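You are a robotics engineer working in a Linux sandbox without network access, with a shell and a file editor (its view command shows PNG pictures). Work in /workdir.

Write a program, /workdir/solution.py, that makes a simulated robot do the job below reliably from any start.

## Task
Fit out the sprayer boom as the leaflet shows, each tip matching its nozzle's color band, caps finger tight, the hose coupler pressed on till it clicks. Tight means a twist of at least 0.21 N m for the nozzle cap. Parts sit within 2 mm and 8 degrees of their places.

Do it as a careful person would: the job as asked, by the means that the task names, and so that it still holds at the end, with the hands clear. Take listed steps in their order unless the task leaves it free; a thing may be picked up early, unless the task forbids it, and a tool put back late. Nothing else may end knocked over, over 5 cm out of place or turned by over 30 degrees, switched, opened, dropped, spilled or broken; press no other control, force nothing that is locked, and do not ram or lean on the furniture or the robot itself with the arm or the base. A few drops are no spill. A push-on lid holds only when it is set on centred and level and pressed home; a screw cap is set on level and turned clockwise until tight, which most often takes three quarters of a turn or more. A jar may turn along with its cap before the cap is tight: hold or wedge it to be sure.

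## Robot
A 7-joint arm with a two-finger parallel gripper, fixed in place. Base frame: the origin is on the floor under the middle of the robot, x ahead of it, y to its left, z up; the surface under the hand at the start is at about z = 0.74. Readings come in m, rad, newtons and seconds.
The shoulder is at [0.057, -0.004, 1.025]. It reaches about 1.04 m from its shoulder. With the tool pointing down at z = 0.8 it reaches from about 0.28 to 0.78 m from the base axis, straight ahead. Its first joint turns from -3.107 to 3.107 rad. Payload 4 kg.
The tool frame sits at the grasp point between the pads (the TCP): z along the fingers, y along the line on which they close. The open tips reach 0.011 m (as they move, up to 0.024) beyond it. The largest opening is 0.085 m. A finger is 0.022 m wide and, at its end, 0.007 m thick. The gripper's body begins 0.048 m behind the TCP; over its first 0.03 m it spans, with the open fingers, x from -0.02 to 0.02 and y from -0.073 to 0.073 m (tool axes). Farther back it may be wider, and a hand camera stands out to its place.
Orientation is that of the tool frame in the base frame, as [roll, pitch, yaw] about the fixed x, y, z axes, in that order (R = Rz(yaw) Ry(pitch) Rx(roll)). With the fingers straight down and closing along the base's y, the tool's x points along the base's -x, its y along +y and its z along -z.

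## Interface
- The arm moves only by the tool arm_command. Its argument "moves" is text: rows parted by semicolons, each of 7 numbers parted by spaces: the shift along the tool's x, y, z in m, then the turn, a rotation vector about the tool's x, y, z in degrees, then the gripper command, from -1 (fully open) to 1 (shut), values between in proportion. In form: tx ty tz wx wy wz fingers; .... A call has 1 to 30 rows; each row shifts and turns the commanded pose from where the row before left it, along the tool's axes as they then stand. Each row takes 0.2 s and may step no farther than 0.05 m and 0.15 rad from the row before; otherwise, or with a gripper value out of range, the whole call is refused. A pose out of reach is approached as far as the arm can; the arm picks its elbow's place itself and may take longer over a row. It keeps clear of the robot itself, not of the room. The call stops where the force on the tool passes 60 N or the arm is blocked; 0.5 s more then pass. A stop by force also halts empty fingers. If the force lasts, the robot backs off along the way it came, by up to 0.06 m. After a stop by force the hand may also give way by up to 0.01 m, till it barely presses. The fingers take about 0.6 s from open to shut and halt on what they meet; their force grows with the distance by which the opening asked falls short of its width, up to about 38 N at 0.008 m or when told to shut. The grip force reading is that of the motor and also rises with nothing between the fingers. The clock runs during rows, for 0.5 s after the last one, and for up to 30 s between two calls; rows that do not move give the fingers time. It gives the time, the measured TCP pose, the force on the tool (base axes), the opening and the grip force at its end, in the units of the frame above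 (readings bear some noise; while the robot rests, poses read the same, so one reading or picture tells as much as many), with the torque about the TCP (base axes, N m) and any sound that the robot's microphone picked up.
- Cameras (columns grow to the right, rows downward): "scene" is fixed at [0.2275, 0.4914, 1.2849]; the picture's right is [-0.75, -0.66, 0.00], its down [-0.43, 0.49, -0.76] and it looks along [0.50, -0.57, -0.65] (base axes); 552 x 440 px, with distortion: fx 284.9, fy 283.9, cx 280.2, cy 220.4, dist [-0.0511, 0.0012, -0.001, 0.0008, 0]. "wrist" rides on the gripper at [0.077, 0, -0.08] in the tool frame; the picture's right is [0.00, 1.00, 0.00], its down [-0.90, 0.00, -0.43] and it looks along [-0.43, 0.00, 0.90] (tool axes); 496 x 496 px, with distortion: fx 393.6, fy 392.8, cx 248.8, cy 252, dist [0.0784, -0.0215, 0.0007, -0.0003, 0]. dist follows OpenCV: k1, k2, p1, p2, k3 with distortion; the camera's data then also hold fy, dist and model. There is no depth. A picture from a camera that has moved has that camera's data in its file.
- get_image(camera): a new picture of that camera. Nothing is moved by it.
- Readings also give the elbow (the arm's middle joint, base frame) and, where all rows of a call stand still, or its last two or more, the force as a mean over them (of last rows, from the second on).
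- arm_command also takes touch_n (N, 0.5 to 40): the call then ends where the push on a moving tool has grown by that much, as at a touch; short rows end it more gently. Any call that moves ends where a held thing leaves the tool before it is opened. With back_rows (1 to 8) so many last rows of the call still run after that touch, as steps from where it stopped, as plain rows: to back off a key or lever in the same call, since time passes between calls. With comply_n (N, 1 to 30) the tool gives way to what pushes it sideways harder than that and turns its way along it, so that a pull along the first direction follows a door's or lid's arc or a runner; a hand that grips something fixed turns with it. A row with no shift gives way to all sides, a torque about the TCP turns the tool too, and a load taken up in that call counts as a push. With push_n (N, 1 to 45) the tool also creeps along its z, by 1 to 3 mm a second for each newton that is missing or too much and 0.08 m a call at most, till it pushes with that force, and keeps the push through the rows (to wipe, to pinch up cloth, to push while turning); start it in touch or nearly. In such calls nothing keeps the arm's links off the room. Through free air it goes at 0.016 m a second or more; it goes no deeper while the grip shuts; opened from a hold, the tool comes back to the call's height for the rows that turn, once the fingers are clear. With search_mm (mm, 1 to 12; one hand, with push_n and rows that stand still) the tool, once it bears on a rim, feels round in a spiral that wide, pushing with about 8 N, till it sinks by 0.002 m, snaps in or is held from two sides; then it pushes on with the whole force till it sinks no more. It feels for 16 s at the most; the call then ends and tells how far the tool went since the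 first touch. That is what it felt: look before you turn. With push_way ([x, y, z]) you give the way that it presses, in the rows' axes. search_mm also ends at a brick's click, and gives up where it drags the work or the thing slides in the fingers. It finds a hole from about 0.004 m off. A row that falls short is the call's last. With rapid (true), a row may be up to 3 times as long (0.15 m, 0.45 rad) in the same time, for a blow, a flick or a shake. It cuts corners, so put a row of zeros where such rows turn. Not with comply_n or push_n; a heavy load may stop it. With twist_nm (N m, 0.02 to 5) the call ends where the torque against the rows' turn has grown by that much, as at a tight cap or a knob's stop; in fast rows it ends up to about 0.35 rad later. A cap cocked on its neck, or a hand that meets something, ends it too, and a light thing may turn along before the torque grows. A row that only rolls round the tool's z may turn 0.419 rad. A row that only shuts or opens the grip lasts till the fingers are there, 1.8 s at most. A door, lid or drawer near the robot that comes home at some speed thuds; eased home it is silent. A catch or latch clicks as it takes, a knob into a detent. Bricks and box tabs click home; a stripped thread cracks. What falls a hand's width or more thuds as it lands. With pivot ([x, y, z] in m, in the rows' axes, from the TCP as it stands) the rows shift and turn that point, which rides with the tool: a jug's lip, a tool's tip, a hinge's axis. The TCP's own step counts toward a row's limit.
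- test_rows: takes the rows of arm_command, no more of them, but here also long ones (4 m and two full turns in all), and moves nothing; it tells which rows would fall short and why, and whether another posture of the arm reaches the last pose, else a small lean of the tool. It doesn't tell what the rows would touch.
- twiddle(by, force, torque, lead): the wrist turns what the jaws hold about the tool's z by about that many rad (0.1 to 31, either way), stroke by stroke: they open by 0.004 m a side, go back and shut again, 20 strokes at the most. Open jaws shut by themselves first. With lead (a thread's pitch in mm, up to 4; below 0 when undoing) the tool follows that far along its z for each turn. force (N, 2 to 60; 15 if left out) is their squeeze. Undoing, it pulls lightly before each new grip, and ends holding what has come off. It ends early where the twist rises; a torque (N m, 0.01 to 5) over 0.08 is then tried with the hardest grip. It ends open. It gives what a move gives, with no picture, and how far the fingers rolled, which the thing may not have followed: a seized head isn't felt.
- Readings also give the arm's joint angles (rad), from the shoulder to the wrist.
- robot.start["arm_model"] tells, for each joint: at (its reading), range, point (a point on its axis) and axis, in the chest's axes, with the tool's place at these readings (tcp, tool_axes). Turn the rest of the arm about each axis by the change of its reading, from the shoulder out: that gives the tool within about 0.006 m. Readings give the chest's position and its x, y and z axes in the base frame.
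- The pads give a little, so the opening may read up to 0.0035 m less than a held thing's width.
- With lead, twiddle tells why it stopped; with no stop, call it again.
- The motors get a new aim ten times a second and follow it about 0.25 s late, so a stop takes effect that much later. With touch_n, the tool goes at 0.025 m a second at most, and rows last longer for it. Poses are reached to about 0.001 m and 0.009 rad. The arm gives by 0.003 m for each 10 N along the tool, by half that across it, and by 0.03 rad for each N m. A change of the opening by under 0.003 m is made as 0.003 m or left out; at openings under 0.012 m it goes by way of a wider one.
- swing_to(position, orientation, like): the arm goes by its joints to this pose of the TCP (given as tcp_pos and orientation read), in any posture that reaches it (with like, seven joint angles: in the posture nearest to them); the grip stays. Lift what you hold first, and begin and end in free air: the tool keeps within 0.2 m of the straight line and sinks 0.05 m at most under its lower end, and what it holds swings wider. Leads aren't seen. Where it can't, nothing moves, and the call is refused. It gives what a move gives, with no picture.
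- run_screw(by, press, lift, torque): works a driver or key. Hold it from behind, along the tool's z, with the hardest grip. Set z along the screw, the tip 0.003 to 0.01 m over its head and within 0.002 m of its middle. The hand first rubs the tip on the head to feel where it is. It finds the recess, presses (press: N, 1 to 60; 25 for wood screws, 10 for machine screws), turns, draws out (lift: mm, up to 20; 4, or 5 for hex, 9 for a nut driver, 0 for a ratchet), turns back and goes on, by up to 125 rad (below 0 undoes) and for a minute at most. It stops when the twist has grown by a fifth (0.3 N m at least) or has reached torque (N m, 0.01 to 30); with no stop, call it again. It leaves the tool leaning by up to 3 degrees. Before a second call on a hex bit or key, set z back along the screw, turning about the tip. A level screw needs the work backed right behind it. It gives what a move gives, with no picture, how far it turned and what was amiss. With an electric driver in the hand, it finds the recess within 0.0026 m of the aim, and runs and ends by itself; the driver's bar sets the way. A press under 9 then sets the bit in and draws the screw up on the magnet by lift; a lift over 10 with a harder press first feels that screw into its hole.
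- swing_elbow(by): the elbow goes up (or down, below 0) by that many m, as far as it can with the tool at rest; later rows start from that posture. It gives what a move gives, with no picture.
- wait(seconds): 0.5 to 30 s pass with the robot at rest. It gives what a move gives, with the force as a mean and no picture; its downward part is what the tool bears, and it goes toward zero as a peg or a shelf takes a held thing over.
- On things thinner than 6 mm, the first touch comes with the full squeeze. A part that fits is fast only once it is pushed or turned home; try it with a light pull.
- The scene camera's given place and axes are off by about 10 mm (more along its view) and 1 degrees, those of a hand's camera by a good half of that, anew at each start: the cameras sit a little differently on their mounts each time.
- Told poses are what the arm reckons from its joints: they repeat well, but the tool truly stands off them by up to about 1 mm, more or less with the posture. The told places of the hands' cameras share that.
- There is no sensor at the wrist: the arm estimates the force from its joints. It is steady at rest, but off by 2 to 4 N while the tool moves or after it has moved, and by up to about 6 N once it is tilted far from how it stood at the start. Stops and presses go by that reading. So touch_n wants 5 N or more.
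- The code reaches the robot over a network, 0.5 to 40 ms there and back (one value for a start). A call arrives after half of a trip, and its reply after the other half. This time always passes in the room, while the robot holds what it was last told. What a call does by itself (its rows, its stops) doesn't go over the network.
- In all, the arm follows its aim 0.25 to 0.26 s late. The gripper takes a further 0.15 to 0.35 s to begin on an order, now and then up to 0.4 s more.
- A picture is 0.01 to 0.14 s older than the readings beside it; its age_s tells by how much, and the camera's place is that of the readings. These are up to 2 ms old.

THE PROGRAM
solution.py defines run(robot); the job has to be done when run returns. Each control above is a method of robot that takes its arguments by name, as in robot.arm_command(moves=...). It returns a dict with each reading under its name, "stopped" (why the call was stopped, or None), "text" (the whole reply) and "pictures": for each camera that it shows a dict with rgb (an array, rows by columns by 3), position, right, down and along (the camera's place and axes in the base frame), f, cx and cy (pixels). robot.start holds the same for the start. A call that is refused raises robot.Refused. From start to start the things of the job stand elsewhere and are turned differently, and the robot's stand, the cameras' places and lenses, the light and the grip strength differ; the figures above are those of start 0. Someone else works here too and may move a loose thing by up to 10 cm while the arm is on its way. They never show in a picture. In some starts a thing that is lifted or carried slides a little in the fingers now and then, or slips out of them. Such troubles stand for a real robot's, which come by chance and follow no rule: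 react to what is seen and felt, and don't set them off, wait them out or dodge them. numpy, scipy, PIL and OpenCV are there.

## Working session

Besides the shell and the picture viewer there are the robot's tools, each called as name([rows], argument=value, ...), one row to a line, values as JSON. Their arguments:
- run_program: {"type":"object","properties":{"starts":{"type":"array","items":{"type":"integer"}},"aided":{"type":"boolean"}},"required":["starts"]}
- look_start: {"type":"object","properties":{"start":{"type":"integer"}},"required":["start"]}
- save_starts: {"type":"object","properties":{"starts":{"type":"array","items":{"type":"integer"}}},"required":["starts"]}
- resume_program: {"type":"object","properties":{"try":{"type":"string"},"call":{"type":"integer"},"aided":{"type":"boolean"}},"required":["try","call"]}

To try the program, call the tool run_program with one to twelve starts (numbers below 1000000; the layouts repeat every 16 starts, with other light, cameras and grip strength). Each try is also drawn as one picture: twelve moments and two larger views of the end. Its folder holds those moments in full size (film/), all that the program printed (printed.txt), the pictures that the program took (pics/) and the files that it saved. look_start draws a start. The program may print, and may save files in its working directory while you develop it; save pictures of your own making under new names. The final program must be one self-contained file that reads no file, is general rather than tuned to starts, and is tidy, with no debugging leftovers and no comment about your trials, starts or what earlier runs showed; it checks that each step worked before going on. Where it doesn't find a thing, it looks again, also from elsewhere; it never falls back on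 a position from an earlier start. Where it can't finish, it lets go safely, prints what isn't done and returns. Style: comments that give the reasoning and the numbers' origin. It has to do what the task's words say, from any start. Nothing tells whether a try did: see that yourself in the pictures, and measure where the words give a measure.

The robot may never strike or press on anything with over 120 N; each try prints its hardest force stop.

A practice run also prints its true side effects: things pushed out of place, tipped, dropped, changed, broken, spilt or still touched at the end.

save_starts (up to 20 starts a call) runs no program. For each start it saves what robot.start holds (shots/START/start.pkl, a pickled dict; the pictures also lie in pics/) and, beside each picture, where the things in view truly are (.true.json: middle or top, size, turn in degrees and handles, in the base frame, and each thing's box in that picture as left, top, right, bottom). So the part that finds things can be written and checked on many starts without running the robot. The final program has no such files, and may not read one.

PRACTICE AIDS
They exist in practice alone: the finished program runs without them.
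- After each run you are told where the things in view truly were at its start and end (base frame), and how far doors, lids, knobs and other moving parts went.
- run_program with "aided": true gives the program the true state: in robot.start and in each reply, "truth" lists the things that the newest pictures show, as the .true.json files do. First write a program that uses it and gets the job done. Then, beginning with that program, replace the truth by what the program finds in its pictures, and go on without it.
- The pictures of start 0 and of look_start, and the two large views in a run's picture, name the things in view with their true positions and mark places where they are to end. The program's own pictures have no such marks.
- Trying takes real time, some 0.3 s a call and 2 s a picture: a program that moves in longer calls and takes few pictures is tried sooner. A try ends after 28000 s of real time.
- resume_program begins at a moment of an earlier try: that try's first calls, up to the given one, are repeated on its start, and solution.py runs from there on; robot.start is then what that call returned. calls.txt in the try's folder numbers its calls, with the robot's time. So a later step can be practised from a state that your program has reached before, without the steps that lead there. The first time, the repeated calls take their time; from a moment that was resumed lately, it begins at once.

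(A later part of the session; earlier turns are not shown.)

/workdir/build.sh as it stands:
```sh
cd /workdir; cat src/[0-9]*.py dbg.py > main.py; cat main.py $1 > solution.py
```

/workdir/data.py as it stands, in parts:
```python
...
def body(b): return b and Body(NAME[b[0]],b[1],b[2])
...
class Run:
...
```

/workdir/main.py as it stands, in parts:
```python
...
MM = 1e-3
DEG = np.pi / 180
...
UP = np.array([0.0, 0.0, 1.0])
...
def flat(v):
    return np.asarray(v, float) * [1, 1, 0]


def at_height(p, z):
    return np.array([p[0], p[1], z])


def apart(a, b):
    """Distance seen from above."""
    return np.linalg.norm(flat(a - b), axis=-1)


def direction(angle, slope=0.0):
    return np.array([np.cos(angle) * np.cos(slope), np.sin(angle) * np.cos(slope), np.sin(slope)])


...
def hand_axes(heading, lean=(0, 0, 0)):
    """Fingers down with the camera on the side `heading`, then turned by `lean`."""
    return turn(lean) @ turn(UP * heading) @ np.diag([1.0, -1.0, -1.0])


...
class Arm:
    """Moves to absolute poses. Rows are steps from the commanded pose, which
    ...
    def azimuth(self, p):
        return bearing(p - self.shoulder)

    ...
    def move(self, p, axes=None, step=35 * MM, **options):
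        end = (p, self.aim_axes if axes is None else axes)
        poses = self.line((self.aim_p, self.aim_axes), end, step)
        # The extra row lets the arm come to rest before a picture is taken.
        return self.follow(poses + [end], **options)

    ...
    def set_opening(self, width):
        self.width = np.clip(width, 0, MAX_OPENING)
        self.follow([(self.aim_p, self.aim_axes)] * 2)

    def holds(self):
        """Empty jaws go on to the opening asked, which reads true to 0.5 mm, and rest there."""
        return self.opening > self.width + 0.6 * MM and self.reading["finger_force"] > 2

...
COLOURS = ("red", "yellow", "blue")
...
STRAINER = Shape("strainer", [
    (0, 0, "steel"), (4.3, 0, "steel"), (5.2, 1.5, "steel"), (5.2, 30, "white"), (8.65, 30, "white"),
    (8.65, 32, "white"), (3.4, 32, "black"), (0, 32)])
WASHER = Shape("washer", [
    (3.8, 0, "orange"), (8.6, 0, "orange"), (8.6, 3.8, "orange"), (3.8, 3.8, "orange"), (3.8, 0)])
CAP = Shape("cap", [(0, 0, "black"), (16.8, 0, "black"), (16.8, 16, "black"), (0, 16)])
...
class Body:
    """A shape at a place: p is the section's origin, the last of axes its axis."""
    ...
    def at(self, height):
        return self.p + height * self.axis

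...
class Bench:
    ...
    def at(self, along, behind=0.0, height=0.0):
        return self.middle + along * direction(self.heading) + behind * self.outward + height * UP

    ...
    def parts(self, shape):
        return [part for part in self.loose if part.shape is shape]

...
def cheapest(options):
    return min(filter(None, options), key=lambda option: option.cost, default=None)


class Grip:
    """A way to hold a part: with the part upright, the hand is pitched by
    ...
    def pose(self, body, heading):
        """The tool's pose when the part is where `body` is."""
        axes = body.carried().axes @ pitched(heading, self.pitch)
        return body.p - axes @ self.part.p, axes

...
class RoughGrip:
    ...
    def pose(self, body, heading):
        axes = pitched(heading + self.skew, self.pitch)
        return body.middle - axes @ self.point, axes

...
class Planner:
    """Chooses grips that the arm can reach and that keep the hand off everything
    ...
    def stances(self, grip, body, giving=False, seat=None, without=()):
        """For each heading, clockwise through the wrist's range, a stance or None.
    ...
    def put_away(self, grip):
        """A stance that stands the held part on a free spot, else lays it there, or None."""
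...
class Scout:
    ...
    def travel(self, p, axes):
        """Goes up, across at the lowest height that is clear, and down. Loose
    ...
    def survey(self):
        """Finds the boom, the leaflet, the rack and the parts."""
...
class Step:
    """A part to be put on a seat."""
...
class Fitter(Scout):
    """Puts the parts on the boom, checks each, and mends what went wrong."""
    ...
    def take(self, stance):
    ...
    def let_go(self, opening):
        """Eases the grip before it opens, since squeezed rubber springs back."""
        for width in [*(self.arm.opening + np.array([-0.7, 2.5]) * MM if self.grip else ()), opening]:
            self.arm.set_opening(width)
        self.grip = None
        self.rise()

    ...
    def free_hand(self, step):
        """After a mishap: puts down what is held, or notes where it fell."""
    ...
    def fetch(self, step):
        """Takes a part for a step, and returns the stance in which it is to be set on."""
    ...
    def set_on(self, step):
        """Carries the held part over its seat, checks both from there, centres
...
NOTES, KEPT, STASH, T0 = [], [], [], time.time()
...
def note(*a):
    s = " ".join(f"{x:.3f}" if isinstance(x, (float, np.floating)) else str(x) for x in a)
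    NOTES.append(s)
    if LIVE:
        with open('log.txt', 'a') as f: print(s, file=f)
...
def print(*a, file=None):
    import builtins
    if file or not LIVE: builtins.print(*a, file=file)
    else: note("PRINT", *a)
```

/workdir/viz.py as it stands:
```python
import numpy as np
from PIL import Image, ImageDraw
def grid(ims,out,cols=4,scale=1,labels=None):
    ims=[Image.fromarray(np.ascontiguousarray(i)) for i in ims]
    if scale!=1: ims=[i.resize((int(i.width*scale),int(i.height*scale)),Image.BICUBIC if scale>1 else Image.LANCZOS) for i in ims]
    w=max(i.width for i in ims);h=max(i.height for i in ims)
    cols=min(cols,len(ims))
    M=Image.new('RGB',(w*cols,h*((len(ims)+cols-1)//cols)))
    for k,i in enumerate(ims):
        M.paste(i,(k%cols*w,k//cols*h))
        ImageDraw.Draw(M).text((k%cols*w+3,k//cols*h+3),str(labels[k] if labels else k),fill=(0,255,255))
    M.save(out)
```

```bash
cd /workdir && python - <<'EOF'
from data import *
r=Run('042_start237');print(r.files[42],r.files[43])
EOF
grep -A9 "the washer on the yellow nozzle c" runs/042_start237/log.txt | cut -c1-150; cat > solution.py <<'EOF'
def run(robot):
    s=robot.start;print(s["t"],s["tcp_pos"],s["opening"],s["finger_force"],s["contact_force"],s.get("heard"),s["stopped"])
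    for c in ("wrist","scene"):
        r=robot.get_image(camera=c)
        print([(t["name"],t["centre"],t["tilt"],t["yaw"]) for t in r["truth"] if abs(t["centre"][1]-.1)<.02 and abs(t["centre"][0]-.69)<.02])
EOF
n=$(python -c "
from data import *
r=Run('042_start237');print(int(r.files[42].split('/')[-1][:3]))"); sed -n "$n,$((n+14))p" runs/042_start237/calls.txt
```

```text
runs/042_start237/pics/287_wrist.png runs/042_start237/pics/299_wrist.png
the washer on the yellow nozzle cost 0.328 pitch 0 off 0.000 [0.5697 0.2096 0.7665] 0.061 0.267 lift 0.800
  relocate 41 washer 0.891 [0.1622 0.2128 0.    ]
   settle 1 [ 0.2054 -0.0611  0.5212]
  opening 17.500 14.200 [ 0.0558  0.2135 -0.5222]
  held 1.000 [-0.4145 -0.0141 -0.    ]
  relocate 42 yellow nozzle 0.812 [-0.1547 -0.0547  0.    ]
   settle 3 [-0.137  -0.273   0.1291]
  set True [0.337  0.2822 0.971 ] [ 0.8 -1.1  1.8]
  sits 43 1 0.000 [0. 0. 0.]
  sits 46 3 0.000 [0. 0. 0.]
287 632.1 s arm_command
288 635.4 s arm_command
289 636.9 s arm_command
290 638.3 s arm_command
291 639.6 s arm_command
292 641.3 s arm_command
293 647.2 s arm_command
294 647.2 s get_image
295 652.4 s arm_command
296 652.4 s get_image
297 657.8 s arm_command
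298 657.8 s get_image
299 658.8 s arm_command
300 660.5 s arm_command
301 667.0 s arm_command
```

```bash
cd /workdir && grep -n get_image runs/042_start237/calls.txt | sed -n '44,45p'; ls runs/042_start237/pics | grep -c scene.png; n=$(grep get_image runs/042_start237/calls.txt | sed -n '44p' | cut -d' ' -f1); sed -n "$((n-8)),$((n+13))p" runs/042_start237/calls.txt; cat solution.py
```

```text
249:249 543.9 s get_image
260:260 560.8 s get_image
2
241 528.5 s get_image
242 532.6 s arm_command
243 532.6 s get_image
244 536.0 s arm_command
245 537.5 s arm_command
246 538.9 s arm_command
247 540.6 s arm_command
248 543.9 s arm_command
249 543.9 s get_image
250 547.1 s arm_command
251 548.6 s arm_command
252 550.2 s arm_command
253 551.7 s arm_command
254 553.2 s arm_command
255 554.6 s arm_command
256 556.0 s arm_command
257 557.4 s arm_command
258 559.1 s arm_command
259 560.8 s arm_command
260 560.8 s get_image
261 566.0 s arm_command
262 566.0 s get_image
def run(robot):
    s=robot.start;print(s["t"],s["tcp_pos"],s["opening"],s["finger_force"],s["contact_force"],s.get("heard"),s["stopped"])
    for c in ("wrist","scene"):
        r=robot.get_image(camera=c)
        print([(t["name"],t["centre"],t["tilt"],t["yaw"]) for t in r["truth"] if abs(t["centre"][1]-.1)<.02 and abs(t["centre"][0]-.69)<.02])
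```

resume_program(try="042_start237", call=255, aided=true)

```text
start 237: the program ran to its end; ended at 555 s after 2 calls; force stops 0; side effects: none; picture: runs/043_start237/film.png
truly, at the start (base frame, m): nozzle strainer middle [0.446, 0.415, 0.756], turned 168.0 degrees; sealing washer middle [0.57, 0.25, 0.769], turned -90.0 degrees; red spray tip middle [0.576, 0.116, 0.748], turned -145.0 degrees; nozzle strainer middle [0.768, 0.157, 0.756], turned -27.0 degrees; sealing washer middle [0.57, 0.21, 0.769], turned -90.0 degrees; yellow spray tip middle [0.465, 0.191, 0.748], turned -83.0 degrees; nozzle strainer middle [0.666, 0.421, 0.756], turned -131.0 degrees; blue spray tip middle [0.594, 0.024, 0.748], turned 32.0 degrees; nozzle cap middle [0.634, 0.214, 0.748], turned -163.0 degrees; nozzle cap middle [0.605, -0.03, 0.748], turned -164.0 degrees; nozzle cap middle [0.533, -0.035, 0.748], turned -172.0 degrees; hose coupler middle [0.624, -0.173, 0.755], turned -94.0 degrees
truly, at the end (base frame, m): red spray tip middle [0.69, 0.29, 0.834], turned 156.0 degrees; nozzle strainer middle [0.69, 0.1, 0.81], turned -82.0 degrees; yellow spray tip middle [0.465, 0.191, 0.748], turned -83.0 degrees; blue spray tip middle [0.594, 0.024, 0.748], turned 32.0 degrees; nozzle cap middle [0.634, 0.214, 0.748], turned -163.0 degrees; nozzle cap middle [0.605, -0.03, 0.748], turned -164.0 degrees; nozzle cap middle [0.69, 0.29, 0.824], turned 138.0 degrees; hose coupler middle [0.624, -0.173, 0.755], turned -94.0 degrees; leaflet middle [0.91, 0.113, 0.873], turned -89.0 degrees; nozzle rack middle [0.57, 0.27, 0.756], turned -90.0 degrees
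554.6 [0.6899, 0.1001, 0.8522] 0.0173 0.1 [0.7, -0.5, 0.5] None None
[('nozzle strainer', [0.69, 0.1, 0.81], 0, -82.0), ('sealing washer', [0.69, 0.1, 0.822], 0, -172.0)]
[('nozzle strainer', [0.69, 0.1, 0.81], 0, -82.0)]
```

resume_program(try="042_start237", call=256, aided=true)

```text
start 237: the program ran to its end; ended at 556 s after 2 calls; force stops 0; side effects: none; picture: runs/044_start237/film.png
truly, at the start (base frame, m): nozzle strainer middle [0.446, 0.415, 0.756], turned 168.0 degrees; sealing washer middle [0.57, 0.25, 0.769], turned -90.0 degrees; red spray tip middle [0.576, 0.116, 0.748], turned -145.0 degrees; nozzle strainer middle [0.768, 0.157, 0.756], turned -27.0 degrees; sealing washer middle [0.57, 0.21, 0.769], turned -90.0 degrees; yellow spray tip middle [0.465, 0.191, 0.748], turned -83.0 degrees; nozzle strainer middle [0.666, 0.421, 0.756], turned -131.0 degrees; blue spray tip middle [0.594, 0.024, 0.748], turned 32.0 degrees; nozzle cap middle [0.634, 0.214, 0.748], turned -163.0 degrees; nozzle cap middle [0.605, -0.03, 0.748], turned -164.0 degrees; nozzle cap middle [0.533, -0.035, 0.748], turned -172.0 degrees; hose coupler middle [0.624, -0.173, 0.755], turned -94.0 degrees
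truly, at the end (base frame, m): red spray tip middle [0.69, 0.29, 0.834], turned 156.0 degrees; nozzle strainer middle [0.69, 0.1, 0.81], turned -82.0 degrees; yellow spray tip middle [0.465, 0.191, 0.748], turned -83.0 degrees; blue spray tip middle [0.594, 0.024, 0.748], turned 32.0 degrees; nozzle cap middle [0.634, 0.214, 0.748], turned -163.0 degrees; nozzle cap middle [0.605, -0.03, 0.748], turned -164.0 degrees; nozzle cap middle [0.69, 0.29, 0.824], turned 138.0 degrees; hose coupler middle [0.624, -0.173, 0.755], turned -94.0 degrees; leaflet middle [0.91, 0.113, 0.873], turned -89.0 degrees; nozzle rack middle [0.57, 0.27, 0.756], turned -90.0 degrees
556.0 [0.6899, 0.1, 0.8522] 0.0199 0.1 [0.6, -0.3, 0.1] None None
[('nozzle strainer', [0.69, 0.1, 0.81], 0, -82.0)]
[('nozzle strainer', [0.69, 0.1, 0.81], 0, -82.0)]
```

```bash
cd /workdir && cat > exp_w5.py <<'EOF'

def run(robot):
    F = Fitter(robot); F.survey(); arm, B = F.arm, F.bench; F.planner = P = Planner(arm, B, F.mount)
    rng = np.random.default_rng()
    def truth(p):
        T = [t for t in robot.get_image(camera="wrist")["truth"] if apart(np.array(t["centre"]), p) < 0.03]
        return [next((t for t in T if n in t["name"]), None) for n in ("washer", "strainer")]
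    for colour in ("yellow", "blue", "red"):
        seat = B.nozzles[colour]
        try:
            step = Step(CAP, seat); step.stance = F.fetch(step); F.set_on(step); F.let_go(step.stance.opening)
            high = Body(seat.shape, seat.at(8 * MM))
            step = Step(STRAINER, high); step.tries = 9; step.stance = F.fetch(step); step.stance.lift = 1.5 * MM; F.set_on(step); F.let_go(step.stance.opening)
            B.fitted.append(Body(CAP, seat.at(-2 * MM)))
            part = B.parts(WASHER)[0]; g = Grip(part, 0, 0); F.take(cheapest(P.stances(g, part)))
            p, A = g.pose(Body(WASHER, seat.at(10 * MM)), arm.azimuth(seat.p))
            F.travel(p + 30 * MM * UP, A); last = truth(seat.p); up = 0; note("SERIES", last)
            for n in range(30):
                h = rng.choice([3, 5, 7.5, 11]) if n else 3
                arm.move(p + (h + up) * MM * UP, A); o = arm.opening
                arm.set_opening(26 * MM); F.grip = None; heard = arm.reading.get("heard")
                w, s = truth(seat.p)
                d = [int((a["yaw"] - b["yaw"] + 180) % 360 - 180) if a and b else None for a, b in zip((w, s), last)]; last = w, s or last[1]
                note("DROP", h, round(o / MM, 1), d, w and (np.round((w["centre"] - seat.p) / MM).astype(int).tolist(), w["tilt"]), s and (s["centre"][2], s["tilt"]), heard)
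                if not w or w["tilt"] > 8 or w["centre"][2] < seat.p[2] + 10.5 * MM: break
                up = 1.4
                arm.move(p + flat(w["centre"] - seat.p) + up * MM * UP, A); arm.set_opening(13.5 * MM)
                if not arm.holds(): note("NOHOLD"); break
        except Trouble as e: note("TROUBLE", e)
        F.let_go(0.045)
    F.travel(at_height(arm.shoulder + 0.4 * direction(arm.azimuth(arm.p)), 1.1), hand_axes(arm.azimuth(arm.p)))
EOF
sh build.sh exp_w5.py; python -c "import solution"
```

```text
(no output)
```

run_program(starts=[240,256,272], aided=true)

```text
start 240: the program ran to its end; ended at 603 s after 467 calls; force stops 0; side effects: none; picture: runs/045_start240/film.png
truly, at the start (base frame, m): nozzle strainer middle [0.417, 0.317, 0.756], turned -97.0 degrees; red spray tip middle [0.446, 0.166, 0.748], turned 163.0 degrees; nozzle strainer middle [0.505, 0.018, 0.756], turned -42.0 degrees; sealing washer middle [0.511, 0.239, 0.769], turned -94.0 degrees; yellow spray tip middle [0.466, 0.094, 0.748], turned -65.0 degrees; nozzle strainer middle [0.5, 0.454, 0.756], turned -38.0 degrees; sealing washer middle [0.509, 0.199, 0.769], turned -94.0 degrees; blue spray tip middle [0.518, 0.076, 0.748], turned 118.0 degrees; nozzle cap middle [0.423, -0.03, 0.748], turned -149.0 degrees; nozzle cap middle [0.336, 0.036, 0.748], turned 30.0 degrees; nozzle cap middle [0.364, -0.037, 0.748], turned -162.0 degrees; hose coupler middle [0.402, 0.051, 0.755], turned -171.0 degrees; leaflet middle [0.768, 0.02, 0.873], turned -82.0 degrees
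truly, at the end (base frame, m): sealing washer middle [0.514, 0.279, 0.769], turned -94.0 degrees; red spray tip middle [0.446, 0.166, 0.748], turned 163.0 degrees; nozzle strainer middle [0.59, 0.099, 0.822], turned -30.0 degrees; yellow spray tip middle [0.466, 0.094, 0.748], turned -65.0 degrees; nozzle strainer middle [0.5, 0.454, 0.756], turned -38.0 degrees; sealing washer middle [0.588, 0.101, 0.84], turned -124.0 degrees; blue spray tip middle [0.518, 0.076, 0.748], turned 118.0 degrees; nozzle cap middle [0.59, 0.1, 0.828], turned -89.0 degrees; nozzle cap middle [0.336, 0.036, 0.748], turned 30.0 degrees; nozzle cap middle [0.59, 0.29, 0.828], turned -114.0 degrees; hose coupler middle [0.402, 0.051, 0.755], turned -171.0 degrees; nozzle rack middle [0.515, 0.299, 0.756], turned -94.0 degrees

start 256: the program ran to its end; ended at 746 s after 637 calls; force stops 0; side effects: none; picture: runs/045_start256/film.png
truly, at the start (base frame, m): nozzle strainer middle [0.417, 0.317, 0.756], turned -97.0 degrees; sealing washer middle [0.514, 0.279, 0.769], turned -94.0 degrees; red spray tip middle [0.446, 0.166, 0.748], turned 163.0 degrees; nozzle strainer middle [0.505, 0.018, 0.756], turned -42.0 degrees; sealing washer middle [0.511, 0.239, 0.769], turned -94.0 degrees; yellow spray tip middle [0.466, 0.094, 0.748], turned -65.0 degrees; nozzle strainer middle [0.5, 0.454, 0.756], turned -38.0 degrees; sealing washer middle [0.509, 0.199, 0.769], turned -94.0 degrees; blue spray tip middle [0.518, 0.076, 0.748], turned 118.0 degrees; nozzle cap middle [0.423, -0.03, 0.748], turned -149.0 degrees; nozzle cap middle [0.336, 0.036, 0.748], turned 30.0 degrees; nozzle cap middle [0.364, -0.037, 0.748], turned -162.0 degrees; hose coupler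 middle [0.402, 0.051, 0.755], turned -171.0 degrees; nozzle rack middle [0.515, 0.299, 0.756], turned -94.0 degrees
truly, at the end (base frame, m): nozzle strainer middle [0.59, 0.099, 0.822], turned -125.0 degrees; sealing washer middle [0.59, -0.09, 0.84], turned -145.0 degrees; red spray tip middle [0.446, 0.166, 0.748], turned 163.0 degrees; yellow spray tip middle [0.466, 0.094, 0.748], turned -65.0 degrees; sealing washer middle [0.59, 0.1, 0.84], turned -124.0 degrees; blue spray tip middle [0.518, 0.076, 0.748], turned 118.0 degrees; nozzle cap middle [0.59, 0.1, 0.828], turned -98.0 degrees; nozzle cap middle [0.59, 0.29, 0.828], turned 46.0 degrees; nozzle cap middle [0.59, -0.09, 0.828], turned -165.0 degrees; hose coupler middle [0.402, 0.051, 0.755], turned -171.0 degrees; nozzle rack middle [0.515, 0.299, 0.756], turned -94.0 degrees

start 272: the program ran to its end; ended at 494 s after 324 calls; force stops 0; side effects: none; picture: runs/045_start272/film.png
truly, at the start (base frame, m): nozzle strainer middle [0.416, 0.317, 0.756], turned -97.0 degrees; sealing washer middle [0.514, 0.279, 0.769], turned -94.0 degrees; red spray tip middle [0.446, 0.166, 0.748], turned 163.0 degrees; nozzle strainer middle [0.505, 0.018, 0.756], turned -42.0 degrees; sealing washer middle [0.511, 0.24, 0.769], turned -94.0 degrees; yellow spray tip middle [0.466, 0.094, 0.748], turned -65.0 degrees; nozzle strainer middle [0.5, 0.455, 0.756], turned -38.0 degrees; blue spray tip middle [0.518, 0.076, 0.748], turned 118.0 degrees; nozzle cap middle [0.423, -0.03, 0.748], turned -149.0 degrees; nozzle cap middle [0.336, 0.036, 0.748], turned 30.0 degrees; nozzle cap middle [0.364, -0.036, 0.748], turned -162.0 degrees; hose coupler middle [0.402, 0.051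, 0.755], turned -171.0 degrees; nozzle rack middle [0.515, 0.299, 0.756], turned -94.0 degrees
truly, at the end (base frame, m): nozzle strainer middle [0.59, 0.101, 0.822], turned -122.0 degrees; sealing washer middle [0.59, -0.089, 0.84], turned -145.0 degrees; red spray tip middle [0.446, 0.166, 0.748], turned 163.0 degrees; yellow spray tip middle [0.466, 0.094, 0.748], turned -65.0 degrees; sealing washer middle [0.589, 0.1, 0.84], turned -124.0 degrees; blue spray tip middle [0.518, 0.076, 0.748], turned 118.0 degrees; nozzle cap middle [0.59, -0.09, 0.828], turned -145.0 degrees; nozzle cap middle [0.59, 0.29, 0.828], turned 48.0 degrees; nozzle cap middle [0.59, 0.1, 0.828], turned -109.0 degrees; hose coupler middle [0.402, 0.051, 0.755], turned -171.0 degrees; nozzle rack middle [0.515, 0.299, 0.756], turned -94.0 degrees
```

```bash
cd /workdir; for d in runs/045*; do echo == $d; grep -E "^(DROP|SERIES|TROUBLE|NOHOLD)" $d/log.txt | sed -E 's/^SERIES.*/\n#/; s/DROP //; s/\.000|00//; s/ None$//; s/[][(),]//g' | cut -c1-60 | tr '\n' ';' | cut -c1-2500; echo; done
```

```text
== runs/045_start240
;#;3 17.2 2 0 0 1 12 0 0.822 0;5 15.200 0 0 0 0 12 0 0.822 0;7.5 15.200 1 0 -1 0 12 0 0.822 0;11 15.200 -1 0 0 1 12 0 0.822 0;3 15.200 1 0 0 0 12 0 0.822 0;11 14.900 0 0 0 0 12 0 0.822 0;3 15.200 0 0 -1 0 12 0 0.822 0;7.5 15.200 0 0 0 0 12 0 0.822 0;5 14.900 0 0 0 0 12 0 0.822 0;3 15.200 0 0 0 0 12 0 0.822 0;3 15.200 0 0 0 0 12 0 0.822 0;7.5 15.500 0 0 0 0 12 0 0.822 0;11 15.200 0 0 0 0 12 0 0.822 0;7.5 15.200 0 0 -1 0 12 0 0.822 0;5 15.200 0 0 0 0 12 0 0.822 0;7.5 15.200 0 0 0 0 12 0 0.822 0;3 15.200 0 0 -1 0 12 0 0.822 0;7.5 14.900 0 0 0 -1 12 0 0.822 0;3 15.200 0 0 1 0 12 0 0.822 0;7.5 15.200 0 0 -1 0 12 0 0.822 0;7.5 15.200 0 0 0 0 12 0 0.822 0;3 14.900 0 0 0 0 12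 0 0.822 0;3 15.200 0 0 0 1 12 0 0.822 0;11 15.200 0 0 0 0 12 0 0.822 0;3 14.900 0 0 -1 0 12 0 0.822 0;5 15.200 0 0 1 1 12 0 0.822 0;5 15.200 0 0 -1 1 12 0 0.822 0;7.5 14.900 0 0 0 0 12 0 0.822 0;3 15.200 0 0 0 1 12 0 0.822 0;5 15.200 0 0 -2 0 12 0 0.822 0;TROUBLE the cap is not between the pads;;#;3 17.2 1 0 2 1 12 0 0.822 0;3 15.200 1 0 -1 0 12 0 0.822 0;5 15.200 0 0 1 1 12 0 0.822 0;3 14.900 -1 0 -1 0 12 0 0.822 0;7.5 15.200 1 0 -1 0 12 0 0.822 0;3 15.200 0 0 -1 1 12 0 0.822 0;3 14.900 0 0 0 0 12 0 0.822 0;3 15.200 0 0 0 0 12 0 0.822 0;5 15.200 0 0 0 0 12 0 0.822 0;7.5 14.900 0 0 0 0 12 0 0.822 0;5 15.200 -1 0 0 0 12 0 0.822 0;5 15.200 0 0 0 0 12 0 0.822 0;3 15.500 1 0 0 0 12 0 0.822 0;7.5 14.900 0 0 0 0 12 0 0.822 0;11 15.200 0 0 -1 0 12 0 0.822 0;11 15.200 -1 0 0 1 12 0 0.822 0;3 15.200 0 0 0 0 12 0 0.822 0;5 15.200 1 0 0 0 12 0 0.822 0;7.5 15.200 -1 0 0 0 12 0 0.822 0;11 14.900 1 0 0 1 12 0 0.822 0;11 15.200 -1 0 0 1 12 0 0.822 0;11 15.200 0 0 -2 2 12 0 0.822 0;3 14.900 1 0 0 1 12 0 0.822 0;7.5 15.200 0 0 0 0 12 0 0.822 0;11 15.200 -1 0 0 0 12 0 0.822 0;3 15.200 1 0 -1 0 12 0 0.822 0;11 15.200 -1 0 -1 -1 12 0 0.822 0;3 15.200 1 0 0 1 12 0 0.822 0;3 14.900 0 0 -1 0 12 0 0.822 0;11 15.200 -1 0 -1 0 12 0 0.822 0;

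== runs/045_start256
;#;3 17 1 0 0 0 12 0 0.822 0;7.5 14.900 1 0 0 -1 12 0 0.822 0;3 14.900 0 0 0 0 12 0 0.822 0;3 14.900 0 0 0 0 12 0 0.822 0;3 14.900 0 0 0 0 12 0 0.822 0;3 14.900 0 0 -1 0 12 0 0.822 0;7.5 14.900 0 0 1 0 12 0 0.822 0;7.5 14.900 0 0 1 -1 12 0 0.822 0;3 15.200 0 0 0 0 12 0 0.822 0;3 14.900 0 0 0 0 12 0 0.822 0;5 14.900 0 0 -1 0 12 0 0.822 0;11 15.200 -1 0 1 0 12 0 0.822 0;5 15.200 1 0 0 0 12 0 0.822 0;11 15.200 0 0 0 0 12 0 0.822 0;5 15.200 0 0 -1 0 12 0 0.822 0;5 15.200 0 0 0 0 12 0 0.822 0;5 15.200 0 0 -1 0 12 0 0.822 0;7.5 15.200 0 0 1 -1 12 0 0.822 0;3 15.200 0 0 0 0 12 0 0.822 0;11 15.200 0 0 0 0 12 0 0.822 0;3 15.200 0 0 0 0 12 0 0.822 0;3 15.200 0 0 0 0 12 0 0.822 0;7.5 15.200 0 0 -1 -1 12 0 0.822 0;3 15.200 0 0 0 0 12 0 0.822 0;3 14.900 0 0 0 -1 12 0 0.822 0;3 14.900 0 0 0 1 12 0 0.822 0;7.5 15.200 0 0 1 0 12 0 0.822 0;3 15.200 0 0 -1 -1 12 0 0.822 0;7.5 15.200 0 -1 1 0 12 0 0.822 0;11 14.900 0 1 0 0 12 0 0.822 0;;#;3 17 1 0 0 0 12 0 0.822 0;3 15.200 3 0 0 0 12 0 0.822 0;3 15.200 1 0 0 0 12 0 0.822 0;11 15.200 -1 0 0 0 12 0 0.822 0;3 15.200 1 0 0 0 12 0 0.822 0;11 15.200 -1 0 -1 0 12 0 0.822 0;7.5 15.200 1 0 0 0 12 0 0.822 0;3 15.200 0 0 1 -1 12 0 0.822 0;5 15.200 0 0 0 0 12 0 0.822 0;7.5 15.200 0 0 0 0 12 0 0.822 0;3 15.200 -1 0 0 0 12 0 0.822 0;3 15.200 1 0 0 0 12 0 0.822 0;7.5 15.200 -1 0 -1 0 12 0 0.822 0;3 15.200 1 0 0 0 12 0 0.822 0;3 15.200 0 0 0 0 12 0 0.822 0;3 15.200 -1 0 0 0 12 0 0.822 0;7.5 15.200 1 0 0 0 12 0 0.822 0;7.5 15.200 0 0 -1 0 12 0 0.822 0;3 15.200 0 0 0 0 12 0 0.822 0;11 15.200 0 0 1 0 12 0 0.822 0;5 15.200 0 0 0 0 12 0 0.822 0;3 15.200 -1 0 0 0 12 0 0.822 0;3 15.200 1 0 0 -1 12 0 0.822 0;11 15.200 0 0 0 0 12 0 0.822 0;3 15.200 0 0 0 0 12 0 0.822 0;7.5 15.200 -1 0 0 0 12 0 0.822 0;11 15.200 1 0 -1 0 12 0 0.822 0;11 15.200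 -1 0 1 -1 12 0 0.822 0;7.5 15.200 1 0 0 0 12 0 0.822 0;5 15.200 -1 0 0 0 12 0 0.822 0;;#;3 17 -1 0 -1 -1 12 0 0.822 0;11 14.900 -2 0 1 0 12 0 0.822 0;3 14.900 1 0 0 0 12 0 0.822 0;7.5 14.900 0 0 1 0 12 0 0.822 0;3 14.900 0 0 0 0 12 0 0.822 0;5 14.900 0 0 0 0 12 0 0.822 0;5 14.900 0 0 -1 0 12 0 0.822 0;3 15.200 0 0 0 0 12 0 0.822 0;3 15.200 0 0 0 0 12 0 0.822 0;5 14.900 0 0 1 0 12 0 0.822 0;5 15.200 0 0 1 0 12 0 0.822 0;3 15.200 0 0 0 0 12 0 0.822 0;11 15.200 0 0 0 0 12 0 0.822 0;3 15.200 0 0 0 0 12 0 0.822 0;5 15.200 0 0 0 0 12 0 0.822 0;11 15.200 0 0 1 -1 12 0 0.822 0;11 15.200 0 0 1 0 12 0 0.822 0;11 15.200 0 0 0 0 12 0 0.822 0;5 15.200 0 0 1 0 12 0 0.822 0;5 15.200 0 0 0 0 12 0 0.822 0;11 15.200 0 0 0 0 12 0

== runs/045_start272
;#;3 17.2 2 0 1 0 12 0 0.822 0;3 14.800 1 0 0 0 12 0 0.822 0;11 14.800 0 0 0 0 12 0 0.822 0;7.5 14.800 0 0 -1 0 12 0 0.822 0;3 14.800 0 0 0 0 12 0 0.822 0;3 14.800 0 0 0 0 12 0 0.822 0;11 14.800 0 0 0 0 12 0 0.822 0;7.5 14.800 0 0 0 1 12 0 0.822 0;7.5 14.000 0 0 -1 0 12 0 0.822 0;NOHOLD;;#;3 17.2 3 0 1 0 12 0 0.822 0;5 14.800 3 0 0 0 12 0 0.822 0;3 14.800 -1 0 -1 0 12 0 0.822 0;11 14.800 0 0 -1 0 12 0 0.822 0;5 14.400 0 0 1 0 12 0 0.822 0;3 14.800 0 0 0 0 12 0 0.822 0;5 14.800 0 0 0 0 12 0 0.822 0;11 14.800 0 0 -1 0 12 0 0.822 0;11 14.800 0 0 0 0 12 0 0.822 0;11 15.600 0 0 -1 0 12 0 0.822 0;NOHOLD;;#;3 17.2 0 0 0 0 12 0 0.822 0;11 14.800 -2 0 0 0 12 0 0.822 0;5 14.800 1 0 0 0 12 0 0.822 0;3 14.800 0 0 0 0 12 0 0.822 0;3 14.800 0 0 0 0 12 0 0.822 0;7.5 14.800 0 0 0 0 12 0 0.822 0;NOHOLD;
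```

```bash
cd /workdir && cat > exp_q.py <<'EOF'

def run(robot):
    import builtins
    arm = Arm(robot); arm.width = 13.5 * MM
    def op(w):
        arm.set_opening(w * MM); builtins.print(w, round(arm.opening / MM, 1), arm.reading["finger_force"], arm.p[2], arm.force, arm.reading["stopped"])
    op(13.5); op(24); op(13.5); op(24); op(13.5); op(8); op(24); op(13.5)
    arm.move(arm.aim_p + 10 * MM * UP); op(13.5); op(12); op(0); op(13.5)
    arm.move(arm.aim_p - 10 * MM * UP); op(24); op(13.5)
EOF
sh build.sh exp_q.py
```

```text
(no output)
```

resume_program(try="042_start237", call=246, aided=true)

```text
start 237: the program ran to its end; ended at 557 s after 16 calls; force stops 0; side effects: sb seal1 is still touched; picture: runs/046_start237/film.png
truly, at the start (base frame, m): nozzle strainer middle [0.446, 0.415, 0.756], turned 168.0 degrees; sealing washer middle [0.57, 0.25, 0.769], turned -90.0 degrees; red spray tip middle [0.576, 0.116, 0.748], turned -145.0 degrees; nozzle strainer middle [0.768, 0.157, 0.756], turned -27.0 degrees; sealing washer middle [0.57, 0.21, 0.769], turned -90.0 degrees; yellow spray tip middle [0.465, 0.191, 0.748], turned -83.0 degrees; nozzle strainer middle [0.666, 0.421, 0.756], turned -131.0 degrees; blue spray tip middle [0.594, 0.024, 0.748], turned 32.0 degrees; nozzle cap middle [0.634, 0.214, 0.748], turned -163.0 degrees; nozzle cap middle [0.605, -0.03, 0.748], turned -164.0 degrees; nozzle cap middle [0.533, -0.035, 0.748], turned -172.0 degrees; hose coupler middle [0.624, -0.173, 0.755], turned -94.0 degrees
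truly, at the end (base frame, m): red spray tip middle [0.69, 0.29, 0.834], turned 156.0 degrees; sealing washer middle [0.57, 0.21, 0.769], turned -90.0 degrees; yellow spray tip middle [0.465, 0.191, 0.748], turned -83.0 degrees; blue spray tip middle [0.594, 0.024, 0.748], turned 32.0 degrees; nozzle cap middle [0.634, 0.214, 0.748], turned -163.0 degrees; nozzle cap middle [0.605, -0.03, 0.748], turned -164.0 degrees; nozzle cap middle [0.69, 0.29, 0.824], turned 138.0 degrees; hose coupler middle [0.624, -0.173, 0.755], turned -94.0 degrees; nozzle rack middle [0.57, 0.27, 0.756], turned -90.0 degrees; leaflet middle [0.91, 0.113, 0.873], turned -89.0 degrees
13.5 17.5 13.5 0.7898 [-0.7   0.49  2.  ] None
24 24.0 0.0 0.7898 [-0.71  0.52  1.98] None
13.5 17.5 17.2 0.7898 [-0.73  0.52  1.99] None
24 23.5 0.1 0.7898 [-0.72  0.51  1.99] None
13.5 17.5 17.3 0.7898 [-0.72  0.54  1.98] None
8 17.5 35.7 0.7898 [-0.72  0.51  1.98] None
24 24.5 0.1 0.7898 [-0.72  0.51  1.99] None
13.5 17.5 14.0 0.7898 [-0.71  0.51  1.99] None
13.5 17.5 14.0 0.7999 [-0.17 -0.51 -0.27] None
12 17.5 20.3 0.7999 [-0.17 -0.5  -0.32] None
0 17.5 35.8 0.7999 [-0.16 -0.52 -0.34] None
13.5 17.5 15.6 0.7999 [-0.17 -0.53 -0.36] None
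24 23.5 0.0 0.7902 [-0.31  0.28  1.23] None
13.5 17.5 13.4 0.7902 [-0.3   0.26  1.16] None
```

```bash
cd /workdir; cat runs/046*/printed.txt
```

```text
13.5 17.5 13.5 0.7898 [-0.7   0.49  2.  ] None
24 24.0 0.0 0.7898 [-0.71  0.52  1.98] None
13.5 17.5 17.2 0.7898 [-0.73  0.52  1.99] None
24 23.5 0.1 0.7898 [-0.72  0.51  1.99] None
13.5 17.5 17.3 0.7898 [-0.72  0.54  1.98] None
8 17.5 35.7 0.7898 [-0.72  0.51  1.98] None
24 24.5 0.1 0.7898 [-0.72  0.51  1.99] None
13.5 17.5 14.0 0.7898 [-0.71  0.51  1.99] None
13.5 17.5 14.0 0.7999 [-0.17 -0.51 -0.27] None
12 17.5 20.3 0.7999 [-0.17 -0.5  -0.32] None
0 17.5 35.8 0.7999 [-0.16 -0.52 -0.34] None
13.5 17.5 15.6 0.7999 [-0.17 -0.53 -0.36] None
24 23.5 0.0 0.7902 [-0.31  0.28  1.23] None
13.5 17.5 13.4 0.7902 [-0.3   0.26  1.16] None
```

```bash
cd /workdir && cat > exp_w6.py <<'EOF'

def run(robot):
    F = Fitter(robot); F.survey(); arm, B = F.arm, F.bench; F.planner = P = Planner(arm, B, F.mount)
    rng = np.random.default_rng()
    def truth(p):
        T = [t for t in robot.get_image(camera="wrist")["truth"] if apart(np.array(t["centre"]), p) < 0.03]
        return [next((t for t in T if n in t["name"]), None) for n in ("washer", "strainer")]
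    def report(tag, a, b, p):
        d = [int((y["yaw"] - x["yaw"] + 180) % 360 - 180) if x and y else None for x, y in zip(a, b)]; w = b[0]
        note(tag, d, w and (np.round((w["centre"] - p) / MM).astype(int).tolist(), w["tilt"]), b[1] and b[1]["centre"][2], a[0] and a[0]["tilt"])
    for colour in COLOURS:
        seat = B.nozzles[colour]
        for shape in (STRAINER, WASHER):
            step = Step(shape, seat)
            for _ in range(2):
                try:
                    others = []
                    if shape is WASHER:
                        part = B.parts(WASHER)[0]; g = Grip(part, 0, 0); F.take(cheapest(P.stances(g, part)))
                        st = P.put_away(g); F.travel(*st.pose(6 * MM)); a = truth(st.body.p); F.let_go(st.opening); b = truth(st.body.p)
                        report("TAB", a, b, st.body.p)
                        if not b[0]: break
                        others = B.parts(WASHER); B.loose = [x for x in B.loose if x.shape is not WASHER] + [st.body]
                    try: step.stance = F.fetch(step)
                    finally: B.loose += others
                    F.set_on(step)
                    if shape is WASHER:
                        a = [next((t for t in KEPT[-1]["truth"] if n in t["name"] and apart(np.array(t["centre"]), seat.p) < .03), None) for n in ("washer", "strainer")]
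                    F.let_go(step.stance.opening)
                    if shape is WASHER: report(f"NOZ {round(step.stance.grip.pitch / DEG)}", a, truth(seat.p), seat.p)
                    break
                except Trouble as e:
                    note("TROUBLE", e); F.free_hand(step); F.lost.clear()
                    if not B.parts(shape): break
    F.travel(at_height(arm.shoulder + 0.3 * direction(0.9), 1.15), hand_axes(0.9))
EOF
sh build.sh exp_w6.py; python -c "import solution"
```

```text
(no output)
```

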